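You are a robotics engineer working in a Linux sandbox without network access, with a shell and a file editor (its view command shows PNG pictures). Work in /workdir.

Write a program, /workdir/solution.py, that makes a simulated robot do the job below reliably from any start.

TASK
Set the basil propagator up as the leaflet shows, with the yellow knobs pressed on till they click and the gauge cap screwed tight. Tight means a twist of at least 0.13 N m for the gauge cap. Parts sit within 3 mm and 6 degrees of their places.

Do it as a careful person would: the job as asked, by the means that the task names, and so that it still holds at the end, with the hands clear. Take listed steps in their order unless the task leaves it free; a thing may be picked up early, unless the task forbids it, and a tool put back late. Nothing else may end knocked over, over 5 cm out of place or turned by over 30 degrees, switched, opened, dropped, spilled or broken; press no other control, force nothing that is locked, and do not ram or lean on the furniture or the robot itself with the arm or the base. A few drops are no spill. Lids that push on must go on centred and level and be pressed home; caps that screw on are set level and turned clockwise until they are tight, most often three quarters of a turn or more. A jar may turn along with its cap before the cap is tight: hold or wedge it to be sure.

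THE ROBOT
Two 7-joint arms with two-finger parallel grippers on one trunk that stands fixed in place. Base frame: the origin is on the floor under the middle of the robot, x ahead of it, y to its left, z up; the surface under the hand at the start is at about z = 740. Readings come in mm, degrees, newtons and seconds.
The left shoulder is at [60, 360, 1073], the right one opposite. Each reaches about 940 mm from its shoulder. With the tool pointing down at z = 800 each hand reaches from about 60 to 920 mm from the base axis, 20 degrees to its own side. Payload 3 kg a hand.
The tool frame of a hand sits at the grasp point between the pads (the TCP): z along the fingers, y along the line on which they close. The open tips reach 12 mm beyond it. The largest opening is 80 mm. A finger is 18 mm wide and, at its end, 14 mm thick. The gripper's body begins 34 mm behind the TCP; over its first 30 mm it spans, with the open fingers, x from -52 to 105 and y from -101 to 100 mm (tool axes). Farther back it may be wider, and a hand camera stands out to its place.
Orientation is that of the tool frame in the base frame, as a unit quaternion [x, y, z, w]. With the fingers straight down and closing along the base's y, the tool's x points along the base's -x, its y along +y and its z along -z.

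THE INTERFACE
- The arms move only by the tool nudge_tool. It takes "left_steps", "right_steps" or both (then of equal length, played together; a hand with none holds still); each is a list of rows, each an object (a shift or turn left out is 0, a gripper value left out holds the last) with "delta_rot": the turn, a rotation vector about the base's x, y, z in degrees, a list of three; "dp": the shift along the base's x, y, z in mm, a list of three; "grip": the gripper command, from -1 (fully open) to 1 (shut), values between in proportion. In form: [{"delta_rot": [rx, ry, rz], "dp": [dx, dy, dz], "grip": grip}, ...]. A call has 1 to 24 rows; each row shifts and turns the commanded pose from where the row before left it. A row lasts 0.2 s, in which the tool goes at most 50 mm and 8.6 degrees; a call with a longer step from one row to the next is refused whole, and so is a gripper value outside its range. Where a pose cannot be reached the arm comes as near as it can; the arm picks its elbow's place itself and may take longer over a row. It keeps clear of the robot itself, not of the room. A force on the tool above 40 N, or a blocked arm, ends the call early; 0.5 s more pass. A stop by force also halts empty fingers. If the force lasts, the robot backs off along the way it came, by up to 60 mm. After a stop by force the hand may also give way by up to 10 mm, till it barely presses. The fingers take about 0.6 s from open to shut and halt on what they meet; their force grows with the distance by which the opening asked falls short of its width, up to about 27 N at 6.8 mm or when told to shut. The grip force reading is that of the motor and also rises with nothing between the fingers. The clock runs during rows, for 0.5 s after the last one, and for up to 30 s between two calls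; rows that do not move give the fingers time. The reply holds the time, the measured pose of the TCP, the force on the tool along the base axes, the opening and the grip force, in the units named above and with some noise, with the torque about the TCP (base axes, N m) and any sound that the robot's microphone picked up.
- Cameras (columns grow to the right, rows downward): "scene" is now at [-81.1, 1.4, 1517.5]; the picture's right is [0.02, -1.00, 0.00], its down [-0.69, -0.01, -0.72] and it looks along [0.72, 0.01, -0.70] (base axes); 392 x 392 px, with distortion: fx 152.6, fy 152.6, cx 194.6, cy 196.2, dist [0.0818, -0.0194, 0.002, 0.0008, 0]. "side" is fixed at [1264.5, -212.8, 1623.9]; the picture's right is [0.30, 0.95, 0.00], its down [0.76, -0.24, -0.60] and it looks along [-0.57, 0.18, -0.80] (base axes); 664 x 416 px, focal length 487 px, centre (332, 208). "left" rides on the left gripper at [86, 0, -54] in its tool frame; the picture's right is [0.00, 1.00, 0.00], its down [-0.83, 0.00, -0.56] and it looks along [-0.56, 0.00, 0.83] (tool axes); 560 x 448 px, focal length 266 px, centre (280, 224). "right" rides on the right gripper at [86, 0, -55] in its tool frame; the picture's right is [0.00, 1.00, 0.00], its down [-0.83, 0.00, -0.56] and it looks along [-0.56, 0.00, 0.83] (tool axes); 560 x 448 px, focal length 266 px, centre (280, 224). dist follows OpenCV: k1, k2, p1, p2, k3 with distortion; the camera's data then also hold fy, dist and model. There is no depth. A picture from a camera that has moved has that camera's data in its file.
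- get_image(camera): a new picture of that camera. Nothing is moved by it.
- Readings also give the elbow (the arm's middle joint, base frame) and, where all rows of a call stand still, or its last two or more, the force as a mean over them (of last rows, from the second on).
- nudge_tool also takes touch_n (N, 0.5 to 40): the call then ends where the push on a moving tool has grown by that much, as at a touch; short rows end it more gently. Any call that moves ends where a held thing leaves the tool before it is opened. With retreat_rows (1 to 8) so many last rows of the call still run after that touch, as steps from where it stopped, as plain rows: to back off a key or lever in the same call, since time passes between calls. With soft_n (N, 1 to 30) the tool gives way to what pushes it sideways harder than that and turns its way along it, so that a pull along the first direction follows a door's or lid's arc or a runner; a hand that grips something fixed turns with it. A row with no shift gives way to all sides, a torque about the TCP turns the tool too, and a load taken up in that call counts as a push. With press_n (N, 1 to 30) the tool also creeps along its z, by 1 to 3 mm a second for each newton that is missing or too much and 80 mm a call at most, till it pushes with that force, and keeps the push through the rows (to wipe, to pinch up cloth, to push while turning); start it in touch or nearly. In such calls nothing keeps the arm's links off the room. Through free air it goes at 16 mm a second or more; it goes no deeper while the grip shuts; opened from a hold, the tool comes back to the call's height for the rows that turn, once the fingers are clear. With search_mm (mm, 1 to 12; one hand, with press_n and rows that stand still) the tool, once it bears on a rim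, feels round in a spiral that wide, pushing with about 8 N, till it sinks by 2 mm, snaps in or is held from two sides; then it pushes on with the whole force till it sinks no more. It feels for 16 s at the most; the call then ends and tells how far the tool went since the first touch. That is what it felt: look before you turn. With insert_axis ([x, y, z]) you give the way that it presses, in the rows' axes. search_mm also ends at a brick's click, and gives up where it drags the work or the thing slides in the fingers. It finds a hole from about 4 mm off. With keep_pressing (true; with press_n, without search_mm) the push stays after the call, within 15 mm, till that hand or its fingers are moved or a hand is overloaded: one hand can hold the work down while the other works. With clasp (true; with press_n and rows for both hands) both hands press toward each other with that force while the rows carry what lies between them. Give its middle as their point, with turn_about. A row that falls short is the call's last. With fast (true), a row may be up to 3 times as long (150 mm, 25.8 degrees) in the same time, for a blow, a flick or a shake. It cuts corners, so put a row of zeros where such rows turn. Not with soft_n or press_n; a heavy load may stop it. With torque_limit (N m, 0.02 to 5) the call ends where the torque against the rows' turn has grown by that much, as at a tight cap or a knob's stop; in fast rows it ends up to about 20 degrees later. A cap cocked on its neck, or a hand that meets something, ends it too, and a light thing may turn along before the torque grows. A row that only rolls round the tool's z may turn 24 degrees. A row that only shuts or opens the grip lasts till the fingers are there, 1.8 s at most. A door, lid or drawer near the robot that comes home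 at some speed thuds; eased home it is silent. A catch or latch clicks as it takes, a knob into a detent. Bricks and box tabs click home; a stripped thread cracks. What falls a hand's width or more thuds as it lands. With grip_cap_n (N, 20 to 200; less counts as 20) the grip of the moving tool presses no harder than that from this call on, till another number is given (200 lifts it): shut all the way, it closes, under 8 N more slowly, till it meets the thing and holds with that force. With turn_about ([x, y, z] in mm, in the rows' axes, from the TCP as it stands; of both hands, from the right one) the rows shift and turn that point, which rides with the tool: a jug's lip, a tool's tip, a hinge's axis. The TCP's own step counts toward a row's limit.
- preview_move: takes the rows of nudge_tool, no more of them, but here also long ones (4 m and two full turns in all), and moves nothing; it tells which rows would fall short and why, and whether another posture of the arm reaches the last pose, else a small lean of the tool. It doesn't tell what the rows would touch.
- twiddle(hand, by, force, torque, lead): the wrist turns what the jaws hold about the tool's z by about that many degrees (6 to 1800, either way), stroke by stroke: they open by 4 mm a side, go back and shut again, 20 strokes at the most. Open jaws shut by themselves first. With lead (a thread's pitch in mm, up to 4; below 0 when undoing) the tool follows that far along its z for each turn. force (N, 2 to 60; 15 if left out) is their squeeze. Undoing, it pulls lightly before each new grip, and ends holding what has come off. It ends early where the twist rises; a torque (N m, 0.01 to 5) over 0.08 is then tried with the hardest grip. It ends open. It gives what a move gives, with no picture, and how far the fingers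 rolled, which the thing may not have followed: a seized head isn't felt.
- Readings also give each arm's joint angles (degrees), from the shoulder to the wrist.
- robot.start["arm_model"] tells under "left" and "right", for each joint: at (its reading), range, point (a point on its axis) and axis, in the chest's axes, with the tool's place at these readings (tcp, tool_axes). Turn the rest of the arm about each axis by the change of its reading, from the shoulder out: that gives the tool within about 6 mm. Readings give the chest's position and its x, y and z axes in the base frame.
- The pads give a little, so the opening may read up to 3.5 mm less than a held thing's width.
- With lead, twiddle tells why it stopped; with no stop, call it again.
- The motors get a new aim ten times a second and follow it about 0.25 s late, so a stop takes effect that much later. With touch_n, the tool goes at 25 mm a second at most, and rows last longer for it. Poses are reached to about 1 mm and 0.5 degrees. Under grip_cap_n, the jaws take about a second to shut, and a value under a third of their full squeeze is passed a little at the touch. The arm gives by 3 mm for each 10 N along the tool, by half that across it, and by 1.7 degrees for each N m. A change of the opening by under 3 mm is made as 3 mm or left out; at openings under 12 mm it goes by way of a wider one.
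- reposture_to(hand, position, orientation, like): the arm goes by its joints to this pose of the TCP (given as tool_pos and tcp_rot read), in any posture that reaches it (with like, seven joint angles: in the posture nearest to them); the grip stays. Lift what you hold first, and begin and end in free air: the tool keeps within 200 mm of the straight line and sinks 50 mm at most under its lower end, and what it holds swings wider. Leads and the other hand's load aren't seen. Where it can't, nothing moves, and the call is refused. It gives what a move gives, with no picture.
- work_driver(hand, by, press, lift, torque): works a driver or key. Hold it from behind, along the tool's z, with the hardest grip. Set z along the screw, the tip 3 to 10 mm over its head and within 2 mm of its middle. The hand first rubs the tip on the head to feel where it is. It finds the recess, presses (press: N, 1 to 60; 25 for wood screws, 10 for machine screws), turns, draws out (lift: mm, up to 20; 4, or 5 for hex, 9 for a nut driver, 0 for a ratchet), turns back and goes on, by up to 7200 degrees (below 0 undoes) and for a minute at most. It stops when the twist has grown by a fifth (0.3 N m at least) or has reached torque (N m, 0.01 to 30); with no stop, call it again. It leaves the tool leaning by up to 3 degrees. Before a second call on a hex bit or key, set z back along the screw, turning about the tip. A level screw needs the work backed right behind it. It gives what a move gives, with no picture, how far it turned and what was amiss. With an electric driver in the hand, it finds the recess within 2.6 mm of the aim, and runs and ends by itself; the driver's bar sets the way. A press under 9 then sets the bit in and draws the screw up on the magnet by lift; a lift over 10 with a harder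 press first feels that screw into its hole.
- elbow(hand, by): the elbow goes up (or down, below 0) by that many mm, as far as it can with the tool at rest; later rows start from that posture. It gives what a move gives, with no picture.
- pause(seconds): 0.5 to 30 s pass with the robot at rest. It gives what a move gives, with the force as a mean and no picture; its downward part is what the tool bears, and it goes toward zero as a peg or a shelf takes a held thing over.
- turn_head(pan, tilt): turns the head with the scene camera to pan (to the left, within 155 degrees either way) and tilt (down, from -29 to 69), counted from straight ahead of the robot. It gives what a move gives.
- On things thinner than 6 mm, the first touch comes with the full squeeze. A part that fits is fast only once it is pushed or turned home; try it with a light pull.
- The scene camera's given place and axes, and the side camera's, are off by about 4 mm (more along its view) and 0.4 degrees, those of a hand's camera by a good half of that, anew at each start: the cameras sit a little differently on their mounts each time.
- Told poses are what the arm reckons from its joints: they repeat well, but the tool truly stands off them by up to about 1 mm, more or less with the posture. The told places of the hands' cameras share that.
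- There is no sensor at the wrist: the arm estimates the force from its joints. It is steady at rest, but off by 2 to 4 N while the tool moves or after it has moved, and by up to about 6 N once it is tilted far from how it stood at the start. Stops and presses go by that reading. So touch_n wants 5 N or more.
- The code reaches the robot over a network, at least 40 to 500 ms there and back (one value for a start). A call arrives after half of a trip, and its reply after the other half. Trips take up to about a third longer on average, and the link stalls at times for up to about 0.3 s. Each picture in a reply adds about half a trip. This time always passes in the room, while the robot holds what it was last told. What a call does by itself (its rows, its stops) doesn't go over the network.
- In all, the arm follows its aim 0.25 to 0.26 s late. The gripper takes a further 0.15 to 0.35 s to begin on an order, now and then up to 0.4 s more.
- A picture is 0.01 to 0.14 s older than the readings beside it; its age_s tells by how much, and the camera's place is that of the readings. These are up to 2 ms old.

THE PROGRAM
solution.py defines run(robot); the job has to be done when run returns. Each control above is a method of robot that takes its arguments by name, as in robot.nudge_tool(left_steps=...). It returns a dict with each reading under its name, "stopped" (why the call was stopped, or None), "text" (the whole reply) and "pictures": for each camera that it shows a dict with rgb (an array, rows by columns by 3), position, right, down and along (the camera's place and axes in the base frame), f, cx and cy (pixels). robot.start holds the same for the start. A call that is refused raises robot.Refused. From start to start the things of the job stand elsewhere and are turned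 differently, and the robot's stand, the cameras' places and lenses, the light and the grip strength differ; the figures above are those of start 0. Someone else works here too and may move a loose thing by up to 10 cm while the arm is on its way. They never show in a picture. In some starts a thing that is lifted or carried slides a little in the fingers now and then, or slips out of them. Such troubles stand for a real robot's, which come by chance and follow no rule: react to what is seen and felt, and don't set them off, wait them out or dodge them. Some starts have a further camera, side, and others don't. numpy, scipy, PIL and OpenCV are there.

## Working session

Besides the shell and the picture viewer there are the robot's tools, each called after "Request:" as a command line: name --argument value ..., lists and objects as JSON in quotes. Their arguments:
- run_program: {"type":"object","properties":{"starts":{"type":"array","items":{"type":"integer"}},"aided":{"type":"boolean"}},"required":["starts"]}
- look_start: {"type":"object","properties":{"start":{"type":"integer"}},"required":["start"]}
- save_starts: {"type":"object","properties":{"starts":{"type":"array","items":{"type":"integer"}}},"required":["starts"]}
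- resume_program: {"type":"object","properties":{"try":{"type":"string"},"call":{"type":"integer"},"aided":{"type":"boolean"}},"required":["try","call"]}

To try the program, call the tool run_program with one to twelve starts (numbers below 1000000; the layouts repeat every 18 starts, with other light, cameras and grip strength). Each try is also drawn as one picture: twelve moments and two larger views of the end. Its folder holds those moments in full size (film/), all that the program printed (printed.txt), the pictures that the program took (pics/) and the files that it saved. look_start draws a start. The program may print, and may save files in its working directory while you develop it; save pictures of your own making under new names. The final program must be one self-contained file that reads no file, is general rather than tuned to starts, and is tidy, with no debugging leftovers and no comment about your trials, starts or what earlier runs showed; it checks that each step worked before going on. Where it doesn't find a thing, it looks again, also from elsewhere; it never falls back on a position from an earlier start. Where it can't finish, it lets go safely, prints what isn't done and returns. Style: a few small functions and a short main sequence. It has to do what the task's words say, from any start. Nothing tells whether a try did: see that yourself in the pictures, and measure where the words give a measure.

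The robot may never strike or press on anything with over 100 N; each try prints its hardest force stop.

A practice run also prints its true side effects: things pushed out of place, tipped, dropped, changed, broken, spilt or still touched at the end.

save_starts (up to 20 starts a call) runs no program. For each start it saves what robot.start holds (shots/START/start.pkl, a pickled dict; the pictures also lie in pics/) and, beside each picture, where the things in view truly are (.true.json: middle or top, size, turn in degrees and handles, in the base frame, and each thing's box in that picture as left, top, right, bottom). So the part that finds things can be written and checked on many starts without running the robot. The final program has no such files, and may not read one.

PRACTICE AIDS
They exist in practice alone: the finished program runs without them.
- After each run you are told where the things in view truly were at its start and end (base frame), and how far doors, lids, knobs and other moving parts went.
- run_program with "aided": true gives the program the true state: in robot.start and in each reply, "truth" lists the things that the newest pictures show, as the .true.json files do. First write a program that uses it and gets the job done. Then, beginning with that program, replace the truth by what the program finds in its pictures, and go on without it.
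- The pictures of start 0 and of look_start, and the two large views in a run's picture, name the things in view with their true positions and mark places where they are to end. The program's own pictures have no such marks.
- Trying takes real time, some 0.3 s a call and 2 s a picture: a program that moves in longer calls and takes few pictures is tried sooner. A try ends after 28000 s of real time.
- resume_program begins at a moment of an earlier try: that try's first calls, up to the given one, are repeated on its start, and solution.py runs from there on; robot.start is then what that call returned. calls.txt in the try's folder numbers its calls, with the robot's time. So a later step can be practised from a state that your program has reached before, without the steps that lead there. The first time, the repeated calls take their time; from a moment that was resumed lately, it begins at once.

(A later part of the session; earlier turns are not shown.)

```bash
cd /workdir; ls runs/038_start1024/pics/*.png | sed 's/.*\///' | sort -n | tail -60 | tr '\n' ' '; sed -n 100,425p solution.py
```

```text
720_right.png 724_right.png 728_right.png 735_right.png 741_right.png 745_right.png 753_right.png 757_right.png 761_right.png 768_right.png 774_right.png 777_right.png 784_right.png 789_right.png 793_right.png 802_right.png 805_right.png 812_right.png 815_right.png 818_right.png 823_right.png 827_right.png 837_right.png 840_right.png 847_right.png 851_right.png 855_right.png 864_right.png 867_right.png 875_right.png 878_right.png 881_right.png 886_right.png 889_right.png 901_right.png 904_right.png 911_right.png 914_right.png 917_right.png 923_right.png 926_right.png 936_right.png 939_right.png 947_right.png 950_right.png 953_right.png 958_right.png 961_right.png 970_right.png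 973_right.png 981_right.png 984_right.png 987_right.png 992_right.png 995_right.png 1004_right.png 1007_right.png 1014_right.png 1017_right.png 1020_right.png 
@dataclass
class Piece:
    """A convex piece of a part, spanned by level loops, or a hole that is seen through all its loops."""
    colour: str
    loops: list
    hole: bool = False


@dataclass(eq=False)
class Part:
    name: str
    pieces: list
    columns: list                   # (x, y, radius, height) of upright cylinders that enclose it
    grasp: float = 0                # height of the fingertips over its foot when it is held
    width: float = 0                # its width there
    rests: tuple = (0,)             # tilts at which it can rest on a flat floor
    fallen: tuple = (360, 0, 0)     # the tilt from which another grasp and width hold, and those
    round: bool = True


@dataclass(eq=False)
class Thing:
    part: Part
    pose: np.ndarray


STUDS, POT_HOLES = corners(103, 68), corners(53, 41)
TANK_WALL = (77.5, 0, 36)       # where the TCP holds the tank, from its middle
DECK_ON_TRAY = (-58, 0, 0)      # the room for the deck, from the middle of its tray
TANK = Part('tank',
            [Piece('green', [oblong(228, 158, 14, 60), oblong(227, 157, 14, 4)])]
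            + [Piece('green', [ring(3.2, 60, *s), ring(3.2, 73, *s), ring(2, 76, *s)]) for s in STUDS],
            [(x, y, 16, 65) for x, y in product(range(-100, 101, 25), range(-66, 67, 22))
             if abs(x) > 90 or abs(y) > 60],
            round=False)
DECK = Part('deck',
            [Piece('light', [oblong(230, 160, 0.1, 5), oblong(230, 160, 0.1, 0)])]
            + [Piece('dim', [ring(22.5, 5, *h), ring(22.5, -0.7, *h)], hole=True) for h in POT_HOLES]
            + [Piece('dim', [ring(4.2, 5, *s)], hole=True) for s in STUDS],
            [(0, 0, 14.5, 28)], grasp=10, width=30, round=False)
KNOB = Part('knob',
            [Piece('yellow', [ring(9, 0), ring(9, 13.7), ring(8, 14.7)]), Piece('dim', [ring(3.4, 0)], hole=True)],
            [(0, 0, 9, 15)], grasp=3.5, width=18, rests=(0, 90, 180))
FLOAT = Part('float',
             [Piece('red', [ring(6, 82.5), ring(6, 96), ring(5, 97.5)]), Piece('red', [ring(3, 30), ring(3, 82.5)]),
              Piece('light', [ring(10, 0), ring(10, 25.5), ring(3, 30)])],
             [(0, 0, 10, 30), (0, 0, 6, 98)], grasp=86.5, width=12, rests=(0, 93))
CAP = Part('gauge cap',
           [Piece('blue', [ring(19, 0), ring(19, 15)]), Piece('blue', [ring(12.9, 54.6), ring(12.9, 57)])],
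           [(0, 0, 19, 15), (0, 0, 13, 58)], grasp=35, width=28, rests=(0, 98, 180), fallen=(120, 2, 38))
POT = Part('pot',
           [Piece('black', [ring(25.1, 33.7), ring(25.1, 44), ring(24, 45)]), Piece('dim', [ring(19.7, 45)], hole=True),
            Piece('black', [ring(18.8, 0), ring(20, 33.7)])],
           [(0, 0, 25.5, 45)], grasp=34.5, width=51, rests=(0, 79, 180), fallen=(120, 8, 40))
SEEDLING = Part('seedling',
                [Piece('brown', [ring(14.7, 0.5), ring(16.9, 50)])],
                [(0, 0, 17, 73)], grasp=41, width=34.2, rests=(0, 88), fallen=(45, 20, 34.2))
DOME = Part('dome',
            [Piece('dim', [ring(7, 50), ring(7, 61), ring(6, 62)]),
             Piece('light', [ring(29.5, 0), ring(29.5, 45), ring(27, 49)])],
            [(0, 0, 30, 52), (0, 0, 7, 64)], grasp=53, width=14, rests=(0, 90, 149), fallen=(120, 2, 59))

# What is only looked at or kept clear of.
STUD = Part('stud', [Piece('green', [ring(3.2, 0), ring(3.2, 8), ring(2, 11)])], [(0, 0, 3.2, 11)])
FLOAT_HEAD = Part('float', FLOAT.pieces[:1], FLOAT.columns)
POT_RIM = Part('pot', POT.pieces[:2], POT.columns)
HOLDER = Part('holder', [], [(0, 0, 20, 18)])
TRAY_RIM = Part('tray',
                [Piece('dim', [oblong(320, 274, 14, 6), oblong(320, 274, 14, -2)])],
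                [(x, y, 2, 8) for x, y in product(range(-162, 163, 6), range(-138, 139, 6))
                 if abs(x) > 160 or abs(y) > 136],
                round=False)


def points_of(part):
    return np.vstack([loop for piece in part.pieces for loop in piece.loops])


def lowest(part, pose):
    return placed(points_of(part), pose)[:, 2].min()


def middle(part, pose):
    return placed((0, 0, points_of(part)[:, 2].max() / 2), pose)


def hold_on(part, pose):
    """The height over its foot to which the pads reach along a part, and its width there."""
    return part.fallen[1:] if tilt_of(pose) > part.fallen[0] else (part.grasp, part.width)


def tipping_angle(part):
    points = points_of(part)
    return direction((points[:, 2].max() / 2, points[points[:, 2] < 1, 0].max()))


def resting(part, axes, spot):
    """The pose of a part that is turned as `axes` tells and touches the floor with its middle over a spot."""
    pose = pose_of((0, 0, 0), axes)
    return pose_of(spot[:3] - np.r_[middle(part, pose)[:2], lowest(part, pose)], axes)


def squashed(part, width):
    """The part as it looks when the fingers press it to a width along its y."""
    scale = [1, min(1.0, (width + 0.5) / part.width) if part is POT else 1, 1]
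    return replace(part, pieces=[replace(piece, loops=[loop * scale for loop in piece.loops]) for piece in part.pieces])


# ---------------------------------------------------------------- seeing

# By how much a fit may change each value of a pose.
SHIFT, FLAT, FREE = [3, 3, 0, 0, 0, 0], [3, 3, 0, 1.5, 0, 0], [3, 3, 3, 1.5, 1.5, 1.5]


def finger_points(opening):
    """Convex pieces of the two fingers, in the tool frame."""
    levels = [(11, 10, -1.5, 15.5), (-10.5, 11, -1.5, 18), (-25, 12.5, 9, 27), (-40, 12.5, 9, 27)]
    return [np.array([(sx * x, side * (opening / 2 + y), z) for z, x, *ys in pair for y in ys for sx in (-1, 1)])
            for side in (-1, 1) for pair in zip(levels, levels[1:])]


class View:
    """A picture of a hand camera. `mount` is the camera's offset from its told place."""

    def __init__(self, picture, tcp, axes, opening, mount):
        self.picture, self.mount = picture, mount
        rgb = picture['rgb'].astype(np.float32) + 8
        tint = rgb[::4, ::4].reshape(-1, 3) / rgb[::4, ::4].reshape(-1, 3).mean(1, keepdims=True)
        self.rgb = rgb / np.median(tint[np.ptp(tint, axis=1) <= np.quantile(np.ptp(tint, axis=1), 0.4)], axis=0)
        self.level = cv2.GaussianBlur(self.rgb.max(2), (0, 0), 3)
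        u, _, vt = np.linalg.svd(np.array([picture[k] for k in ('right', 'down', 'along')]).T)
        self.axes = u @ vt
        self.clear = np.pad(np.ones(np.subtract(self.level.shape, 6), np.uint8), 3)
        self.cover([piece @ axes.T + tcp for piece in finger_points(opening)])

    def cover(self, bodies):
        hidden = np.zeros_like(self.clear)
        for body in bodies:
            cv2.fillConvexPoly(hidden, cv2.convexHull(self.project(body).round().astype(np.int32)), 1)
        self.clear = self.clear * (1 - cv2.dilate(hidden, np.ones((5, 5), np.uint8)))

    def without(self, things):
        """The same view, blind where these things stand."""
        view = copy(self)
        view.cover([placed(np.vstack([ring(radius + 1, z, x, y) for x, y, radius, top in thing.part.columns
                                      for z in (0, top)]), thing.pose) for thing in things])
        return view

    def project(self, points, mount=None):
        mount = self.mount if mount is None else mount
        p = self.picture
        q = ((points - p['position']) @ self.axes - mount[:3]) @ turn(*mount[3:])
        q = q[..., :2] / np.maximum(q[..., 2:], 5.0)
        return q * p['f'] + [p['cx'] - 0.5, p['cy'] - 0.5]

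    def shade(self, colour):
        return self.rgb @ np.array(COLOURS[colour], np.float32)


def sample(image, pixels, order=1):
    return map_coordinates(image, [pixels[..., 1], pixels[..., 0]], order=order)


def contour(body, flat):
    """Evenly spaced points round the picture `flat` of a convex body, with their outward normals."""
    hull = cv2.convexHull(flat, returnPoints=False).ravel()
    sides = flat[np.roll(hull, -1)] - flat[hull]
    length = np.linalg.norm(sides, axis=1)
    along = np.linspace(0, length.sum(), int(np.clip(length.sum() / 2.5, 12, 240)), endpoint=False)
    k = np.minimum(np.searchsorted(np.cumsum(length), along, side='right'), len(hull) - 1)
    share = (along - np.cumsum(length)[k] + length[k]) / length[k]
    return (body[hull[k]] + share[:, None] * (body[np.roll(hull, -1)[k]] - body[hull[k]]),
            np.c_[sides[k, 1], -sides[k, 0]] / length[k, None])


def outline(view, part, pose):
    """Yield each piece with the visible points of its contour and the normals that lead off its colour."""
    eye = (view.picture['position'] - pose[:3]) @ axes_of(pose)[:, 2]
    pieces = [p for p in part.pieces if not p.hole or (eye > p.loops[0][0, 2]) == (p.loops[0][0, 2] > 0)]
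    bodies = [(piece, body) for piece in pieces for body in (piece.loops if piece.hole else [np.vstack(piece.loops)])]
    flats = [view.project(placed(body, pose)).astype(np.float32) for _, body in bodies]
    for (piece, body), flat in zip(bodies, flats):
        points, normals = contour(body, flat)
        pixels = view.project(placed(points, pose))
        keep = sample(view.clear, pixels, 0) > 0
        for (other, _), cover in zip(bodies, flats):
            same_hole = other is piece and body is not piece.loops[0]
            same_colour = other.colour == piece.colour and not (other.hole or piece.hole)
            if cover is not flat and (same_hole or same_colour):
                cover = cv2.convexHull(cover)
                depth = np.array([cv2.pointPolygonTest(cover, tuple(map(float, p)), True) for p in pixels])
                keep &= depth > 0 if piece.hole else depth < -1
        yield piece, points[keep], normals[keep]


def find_edges(view, part, pose, reach):
    """Contour points, their normals, the nearby edges in the picture and how strong those are."""
    steps = np.arange(-reach - 2, reach + 2.1, 0.5)
    found = []
    for piece, points, normals in outline(view, part, pose):
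        pixels = view.project(placed(points, pose))
        profile = sample(view.shade(piece.colour), pixels[:, None] + steps[:, None] * normals[:, None])
        slope = -gaussian_filter1d(profile, 1.6, axis=1, order=1, mode='nearest')
        best = (slope * (1 - 0.3 * (steps / reach) ** 2))[:, 4:-4].argmax(1) + 4
        a, b, c = (slope[np.arange(len(best)), best + i] for i in (-1, 0, 1))
        offset = steps[best] + np.clip(0.25 * (a - c) / np.minimum(a - 2 * b + c, -1e-6), -0.5, 0.5)
        strength = 7 * b / sample(view.level, pixels)
        found.append((points, normals, pixels + offset[:, None] * normals, np.clip(strength / 0.15 - 0.3, 0, 1)))
    return [np.concatenate(column) for column in zip(*found)]


def fit(views, part, pose, slack, reach=6, mount_slack=np.zeros(6)):
    """Fit a pose, and the camera's mount if it has slack, to the edges in the pictures.

    `slack` is the expected error of each value; zero holds it fixed. A last value takes up the
    bleeding of edges. Returns the pose and the share of the outline that lies on an edge."""
    start = np.r_[pose, views[0].mount, 0.0]
    slack = np.r_[slack, mount_slack, 0.3]
    free, values = np.flatnonzero(slack), start.copy()
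    for span in (reach, reach, (reach + 2) / 2, 2, 2):
        edges = [find_edges(view, part, values[:6], span) for view in views]
        weight = np.concatenate([e[3] for e in edges])
        if len(weight) < 12:
            return pose, 0.0

        def misses(v):
            mount = v[6:12] if mount_slack.any() else None
            return np.concatenate([((view.project(placed(points, v[:6]), mount) - seen) * normals).sum(1)
                                   for view, (points, normals, seen, _) in zip(views, edges)]) + v[12]

        for _ in range(3):
            miss = misses(values)
            slopes = np.array([(misses(values + 0.01 * np.eye(13)[i]) - miss) / 0.01 for i in free]).T
            w = weight / (1 + (miss / (0.35 * span)) ** 2)
            prior = 1 / slack[free] ** 2
            values[free] -= np.linalg.solve((slopes.T * w) @ slopes + np.diag(prior),
                                            (slopes.T * w) @ miss + prior * (values - start)[free])
        if mount_slack.any():
            views[0].mount[:] = values[6:12]
    half_mm = 0.5 * views[0].picture['f'] / np.linalg.norm(middle(part, pose) - views[0].picture['position'])
    return values[:6], float(np.mean(weight * (np.abs(misses(values)) < max(1.0, half_mm))))


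def shows(view, part, pose):
    """Whether a picture shows the part at this very pose."""
    return fit([view], part, pose, [0.3, 0.3, 0, 0, 0, 0], 3)[1] > 0.35


def candidates(views, part, z, area, count):
    """The likeliest poses of an upright part in an area, by a filter matched to its loops."""
    cell = 2.0 if part.round else 3.0
    size = int(max(np.abs(np.vstack(part.pieces[0].loops)[:, :2]).max() * 1.3 + 8, 40) / cell)
    xs, ys = (np.arange(low - size * cell, high + size * cell, cell) for low, high in (area[:2], area[2:]))
    grid = np.stack(np.meshgrid(xs, ys, [0.0]), -1)[:, :, 0]
    yaws = [0] if part.round else range(0, 180, 5)
    score = np.zeros((len(yaws), len(ys), len(xs)), np.float32)
    for piece in part.pieces if part.round else part.pieces[:1]:
        for loop in piece.loops[:2]:
            plan = 0
            for view in views:
                pixels = view.project(grid + (z + loop[0, 2]) * UP).astype(np.float32)
                tone = view.shade(piece.colour) / cv2.blur(view.level, (41, 41))
                plan = plan + cv2.remap(tone, pixels, None, cv2.INTER_LINEAR, borderMode=cv2.BORDER_REPLICATE)
            for i, yaw in enumerate(yaws):
                disc = np.zeros((2 * size + 1,) * 2, np.float32)
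                shape = cv2.convexHull(np.int32(((loop @ turn(z=yaw).T)[:, :2] / cell + size) * 16))
                cv2.fillConvexPoly(disc, shape, 1.0, shift=4)
                kernel = cv2.GaussianBlur(disc, (0, 0), 0.7) - cv2.GaussianBlur(disc, (0, 0), 2.5)
                score[i] += cv2.filter2D(plan, -1, kernel / np.abs(kernel).sum())
    best = score.max(0)
    peaks = best >= cv2.dilate(best, np.ones((7, 7), np.uint8))
    peaks &= sum(sample(view.clear, view.project(grid + z * UP), 0) for view in views) > 0
    peaks[:size] = peaks[-size:] = peaks[:, :size] = peaks[:, -size:] = False
    spots = sorted(zip(*np.nonzero(peaks)), key=lambda spot: -best[spot])[:count]
    return [pose_at(xs[c], ys[r], z, yaws[score[:, r, c].argmax()]) for r, c in spots]


def detect(views, part, z, area, count=1):
    """Where `count` upright parts may be in an area (x from, x to, y from, y to), as (pose, match), best first."""
    slack, reach = ([5, 5, 0, 0, 0, 0], 4) if part.round else ([5, 5, 0, 3, 0, 0], 8)
    fits = [fit(views, part, pose, slack, reach) for pose in candidates(views, part, z, area, count + 4)]
    found = []
    for pose, match in sorted(fits, key=lambda f: -f[1]):
        if all(apart(pose, other[0]) > 15 for other in found):
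            found.append((pose, match))
    return found


def guesses(view, part, tilt, area, floor):
    """The poses in which a part may rest at a tilt with a piece of it at a blot of that piece's colour."""
    eye, headings = np.asarray(view.picture['position']), range(0, 360, 20) if tilt % 180 else [0]
    poses = [resting(part, turn(*tipped(tilt, heading)), floor * UP) for heading in headings]
    for piece in (piece for piece in part.pieces if not piece.hole):
        body = np.vstack(piece.loops)
        blot = replace(part, pieces=[Piece(piece.colour, [ring(body[:, 0].max(), 0)])])
        for spot, pose in product(candidates([view], blot, floor + part.width / 2, area, 4), poses):
            centre, ray = placed(body.mean(0), pose), spot[:3] - eye
            yield pose + pose_at(*(eye + ray * (centre[2] - eye[2]) / ray[2] - centre))


def locate(views, part, area, floor):
    """The best match (pose, share) for a part that stands or lies in an area, whichever way up."""
    def evidence(pose, share=None):
        weight = np.concatenate([find_edges(view, part, pose, 4)[3] for view in views] + [[0]])
        return (weight.mean() if share is None else share) * np.sqrt(len(weight))

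    fits, slack = [(pose_at(*area[::2], floor), 0.0)], [6, 6, 2, 0, 3, 3]
    for tilt in part.rests:
        starts = sorted((pose for view in views[:2] for pose in guesses(view, part, tilt, area, floor)), key=evidence)
        fits += [fit(views, part, pose, slack, 8) for pose in starts[-30 if tilt % 180 else -4:]]
    pose, _ = max(fits, key=lambda f: evidence(*f))
    foot, top = pose[:3], placed((0, 0, points_of(part)[:, 2].max()), pose)
    ends = [pose, pose_of(top, axes_of(pose) @ turn(180))] if 45 < tilt_of(pose) < 135 else []
    fits += [fit(views, part, end + pose_at(*shift * (top - foot)), slack, 6)
             for end, shift in product(ends, (-0.3, -0.15, 0, 0.15, 0.3))]
    return max(fits, key=lambda f: evidence(*f))


# ---------------------------------------------------------------- the hands

FINGERS_DOWN = np.diag([-1.0, 1.0, -1.0])
CAMERA = np.array([86.0, 0.0, -54.0])
TRAVEL = 910.0      # height of the TCP at which the empty hand clears everything
SLIP = 'left the tool'
TABLE_FRONT = 520.0
```

View /workdir/runs/038_start1024/film.png

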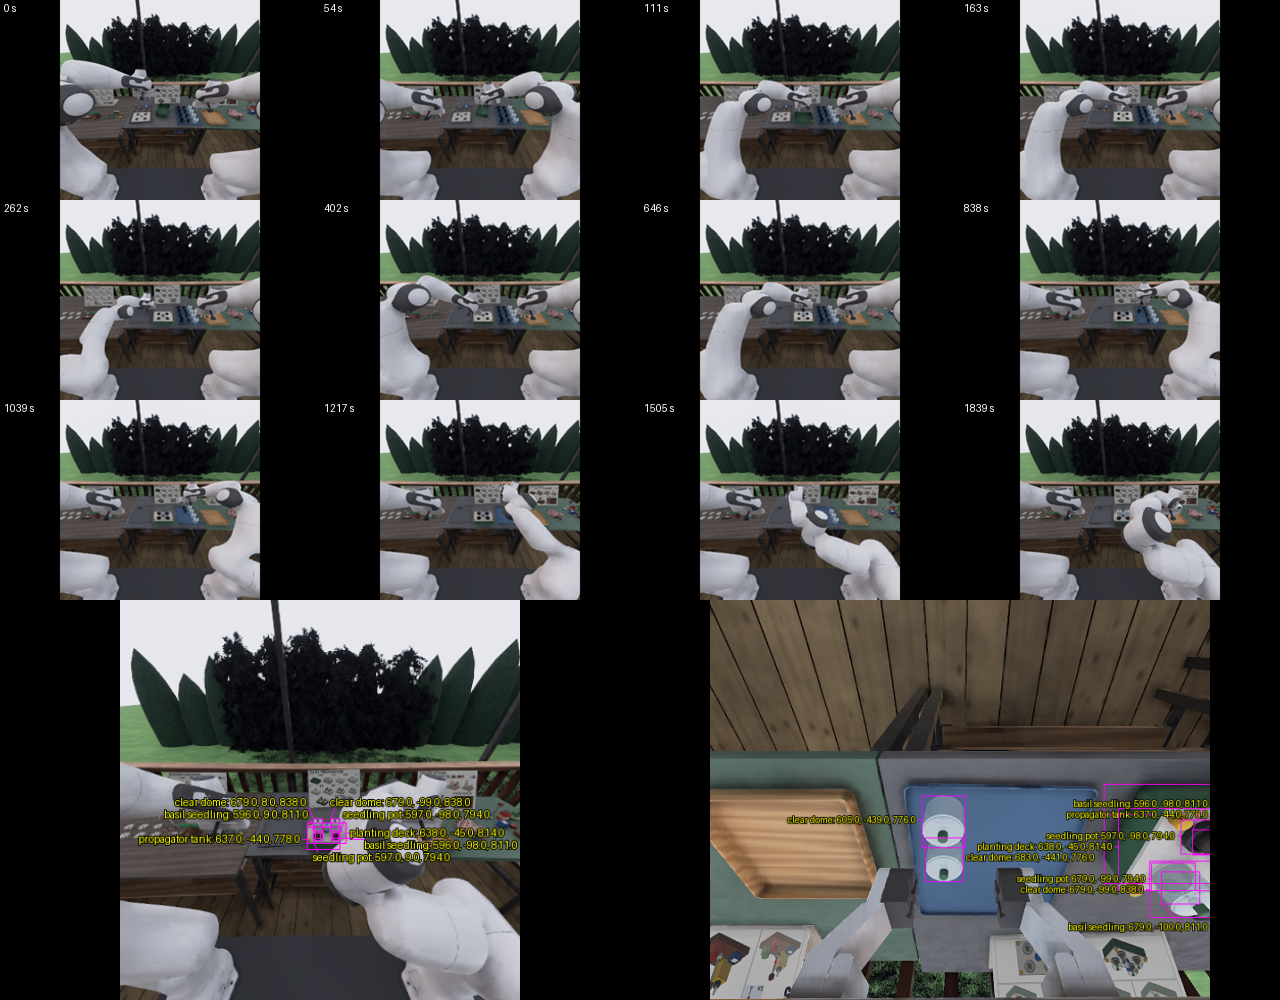

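```bash
cd /workdir; python - <<'E'
from PIL import Image, ImageDraw
ns=[789,793,802,805,812,815,818,823,827,837,840,847,851,855,864,867,875,878,881,886]
m=Image.new('RGB',(392*5,314*4))
for i,n in enumerate(ns):
    im=Image.open(f'runs/038_start1024/pics/{n}_right.png').convert('RGB').resize((392,314)); ImageDraw.Draw(im).text((5,5),str(n),fill=(255,255,0)); m.paste(im,(392*(i%5),314*(i//5)))
m.save('v/m.png')
E
sed -n 425,628p solution.py
```

```text
TABLE_FRONT = 520.0
LEAFLET = 925.0     # from here on the table is left to the leaflet, which leans back


def tool_axes(yaw, lean):
    """The fingers point down, leant by `lean` toward the heading `yaw`; the camera trails."""
    return turn(z=yaw) @ turn(y=-lean) @ FINGERS_DOWN


def short_rows(row):
    """A row cut into as many as the robot's limits ask for."""
    count = int(max(np.linalg.norm(row.get('dp', 0)) / 49, np.linalg.norm(row.get('delta_rot', 0)) / 8.5)) + 1
    return [{key: value if key == 'grip' else np.divide(value, count).tolist() for key, value in row.items()}] * count


class Hand:
    """One arm with its gripper and camera."""

    def __init__(self, robot, side):
        self.robot, self.side, self.reading = robot, side, robot.start
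        self.sign = 1 if side == 'left' else -1
        self.shoulder = np.add(robot.start['chest position'], robot.start['arm_model'][side]['point'][0])
        self.mount, self.load, self.sounds = np.zeros(6), None, ''
        self.yaw, self.lean = self.bearing()

    def read(self, name):
        return self.reading[f'{self.side}_{name}']

    @property
    def tcp(self):
        return np.array(self.read('tool_pos'))

    @property
    def axes(self):
        return Rotation.from_quat(self.read('tcp_rot')).as_matrix()

    @property
    def opening(self):
        return self.read('gripper_width')

    def heading(self, point):
        return direction(point[:2] - self.shoulder[:2])

    def bearing(self, axes=None):
        """The heading of the tool, counted within the wrist's range, and its lean."""
        axes = self.axes if axes is None else axes
        return self.unwound(direction(axes[:, 1]) - 90, self.tcp), np.degrees(np.arcsin(-axes[2, 0]))

    def unwound(self, yaw, point):
        centre = self.heading(point) - 50 * self.sign
        return centre + wrap(yaw - centre)

    def spare_reach(self, point, axes):
        """By how much the arm could stretch further at this pose of the tool."""
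        arm = point - 207 * axes[:, 2] - self.shoulder
        along = arm @ axes[:, 2]
        return 712 - np.hypot(along, np.sqrt(arm @ arm - along ** 2) - 88)

    def within_reach(self, point, axes, margin=-4):
        return point + turn(z=self.heading(point))[:, 0] * min(0.0, self.spare_reach(point, axes) - margin)

    def yaws(self, point, step=10):
        """Headings of the tool that the wrist allows at a point."""
        return self.heading(point) + self.sign * np.arange(-190, 91, step)

    def note(self, reading):
        """Keep a reading and its sounds; returns why the arm stopped, if it did."""
        self.reading = reading
        self.sounds += ' '.join(line for line in reading['text'].splitlines() if 'heard' in line)
        if self.load and (self.opening < 2 or SLIP in (reading['stopped'] or '')):
            self.check_load()
        return reading['stopped']

    def run(self, rows, **options):
        rows = [short for row in rows for short in short_rows(row)]
        for first in range(0, len(rows), 24):
            stopped = self.note(self.robot.nudge_tool(**{f'{self.side}_steps': rows[first:first + 24]}, **options))
            if stopped:
                return stopped
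        return None

    def rows(self, path):
        """The rows that lead through a list of (TCP, axes)."""
        path = [(self.tcp, self.axes)] + path
        return [{'dp': (b - a).tolist(), 'delta_rot': Rotation.from_matrix(s @ r.T).as_rotvec(degrees=True).tolist()}
                for (a, r), (b, s) in zip(path, path[1:])]

    def path(self, start, end, shares):
        """Poses between two (x, y, z, yaw, lean); the way bends inward where the arm is too short."""
        ways = [start + share * (end - start) for share in shares]
        return [(self.within_reach(way[:3], tool_axes(*way[3:])), tool_axes(*way[3:])) for way in ways]

    def stages(self, end):
        """The way to (x, y, z, yaw, lean). A tool that leans far turns only while upright, or the wrist winds up."""
        if max(abs(self.lean), abs(end[4])) < 29:
            return [end]
        return [np.r_[self.tcp[:2], end[2], self.yaw, 0], np.r_[end[:4], 0], end]

    def reaches(self, point, yaw, lean):
        """Whether the joints allow a pose, coming from above."""
        ways = [np.r_[self.tcp[:2], TRAVEL, self.bearing()]] + self.stages(np.r_[point[:2], TRAVEL, yaw, lean])
        path = [pose for way in zip(ways, ways[1:]) for pose in self.path(*way, np.linspace(0, 1, 7))]
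        rows = self.rows(path + [(point, tool_axes(yaw, lean))])
        text = self.robot.preview_move(**{f'{self.side}_steps': rows})['text']
        return 'every row is in reach' in text

    def move(self, goal, yaw=None, lean=None, step=40.0, **options):
        """Go straight to a pose, easing in and out."""
        start = np.r_[self.tcp, self.bearing()]
        end = np.r_[goal, self.yaw if yaw is None else yaw, self.lean if lean is None else lean]
        count = int(1.6 * max(np.linalg.norm((end - start)[:3]) / step, np.linalg.norm((end - start)[3:]) / 7.5)) + 1
        self.yaw, self.lean = end[3:]
        path = self.path(start, end, (1 - np.cos(np.pi * np.arange(1, count + 1) / count)) / 2)
        stopped = self.run(self.rows(path), **options)
        return self.move(goal, step=step, **options) if stopped and SLIP in stopped else stopped

    def go(self, goal, yaw=None, lean=None, step=40.0):
        """Move through free air."""
        stopped = self.move(goal, yaw, lean, step)
        if not stopped and np.linalg.norm(self.tcp - goal) > 3:
            stopped = self.move(goal, step=step)
        require(not stopped, f'the {self.side} hand was stopped: {stopped}')

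    def travel(self, goal, yaw, lean, height=TRAVEL):
        """Go up to a height, across and down."""
        if self.tcp[2] < height - 5:
            self.go(np.r_[self.tcp[:2], height])
        for way in self.stages(np.r_[goal[:2], max(height, goal[2]), yaw, lean]):
            self.go(way[:3], *way[3:])
        if goal[2] < height - 1:
            self.go(goal)

    def settle(self, goal, within=0.55):
        """Correct the play of the joints."""
        self.go(goal, step=10)
        for _ in range(4):
            if apart(self.tcp, goal) > within:
                self.run([{'dp': (0.7 * (goal - self.tcp)).tolist()}])
        require(apart(self.tcp, goal) < 4, f'the {self.side} arm falls short')

    def lower(self, goal, step=4.0):
        """Go down to a point or a touch; returns the height left. A leaning tool feels less finely."""
        self.move(goal, step=step, touch_n=max(6, 3 + abs(self.lean) / 8))
        return self.tcp[2] - goal[2]

    def press(self, force, rows, **options):
        """Push straight down while the rows are played."""
        return self.run(rows, press_n=force, insert_axis=[0, 0, -1], **options)

    def heard(self, *sounds):
        return any(sound in self.sounds for sound in sounds)

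    def open_to(self, width):
        """Move the fingers; a stop by force takes the order back, so it is given again."""
        rows = [{'grip': float(np.clip(1 - width / 40, -1, 1))}]
        require(any(not self.run(rows) for _ in range(4)), f'the {self.side} fingers are blocked')

    def centred(self, pose, shift):
        """A pose, moved by as much of a shift as lies along the line on which the fingers close."""
        return pose + pose_at(*self.axes[:, 1] * (shift @ self.axes[:, 1]))

    def hold(self, part, pose):
        """Note how a part lies in the fingers."""
        self.load = part, (pose[:3] - self.tcp) @ self.axes, self.axes.T @ axes_of(pose)

    @property
    def held(self):
        part, offset, axes = self.load
        return Thing(part, pose_of(self.tcp + self.axes @ offset, self.axes @ axes))

    def tool_for(self, pose):
        """The TCP, heading and lean that bring the held part to a pose."""
        yaw, lean = self.bearing(axes_of(pose) @ self.load[2].T)
        return pose[:3] - tool_axes(yaw, lean) @ self.load[1], yaw, lean

    def check_load(self):
        """Look whether the part is still in the fingers and how far it has slid; returns the view."""
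        thing, self.load = self.held, None
        require(self.opening > 2, f'the {thing.part.name} is not in the fingers')
        view, shape = self.look(), squashed(thing.part, self.opening)
        slack = [0.5, 0.5, 2, 0, 2, 2] if shape.round else FREE
        fits = [fit([view], shape, thing.pose - pose_at(0, 0, slide), slack) for slide in (-5, 0, 4, 8, 12)]
        pose, match = max(fits, key=lambda f: f[1] - 0.015 * abs(f[0][2] - thing.pose[2]))
        seen = match > 0.35
        shift = (pose - thing.pose)[:3] * seen
        slid = seen and (np.linalg.norm(shift) > 2.5 or not shape.round)
        self.hold(thing.part, pose if slid else self.centred(thing.pose, shift))
        require(seen, f'the {thing.part.name} is not seen in the fingers')
        return view

    def look(self):
        self.note(self.robot.pause(seconds=0.6))
        picture = self.robot.get_image(camera=self.side)['pictures'][self.side]
        return View(picture, self.tcp, self.axes, self.opening, self.mount)

    def look_from(self, camera, yaw=0.0, lean=0.0):
        self.travel(np.asarray(camera) - tool_axes(yaw, lean) @ CAMERA, yaw, lean)
        return self.look()

    def retire(self):
        self.travel(np.array([470.0, 420.0 * self.sign, 980.0]), 0.0, 0.0)


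# ---------------------------------------------------------------- room for the hand
```

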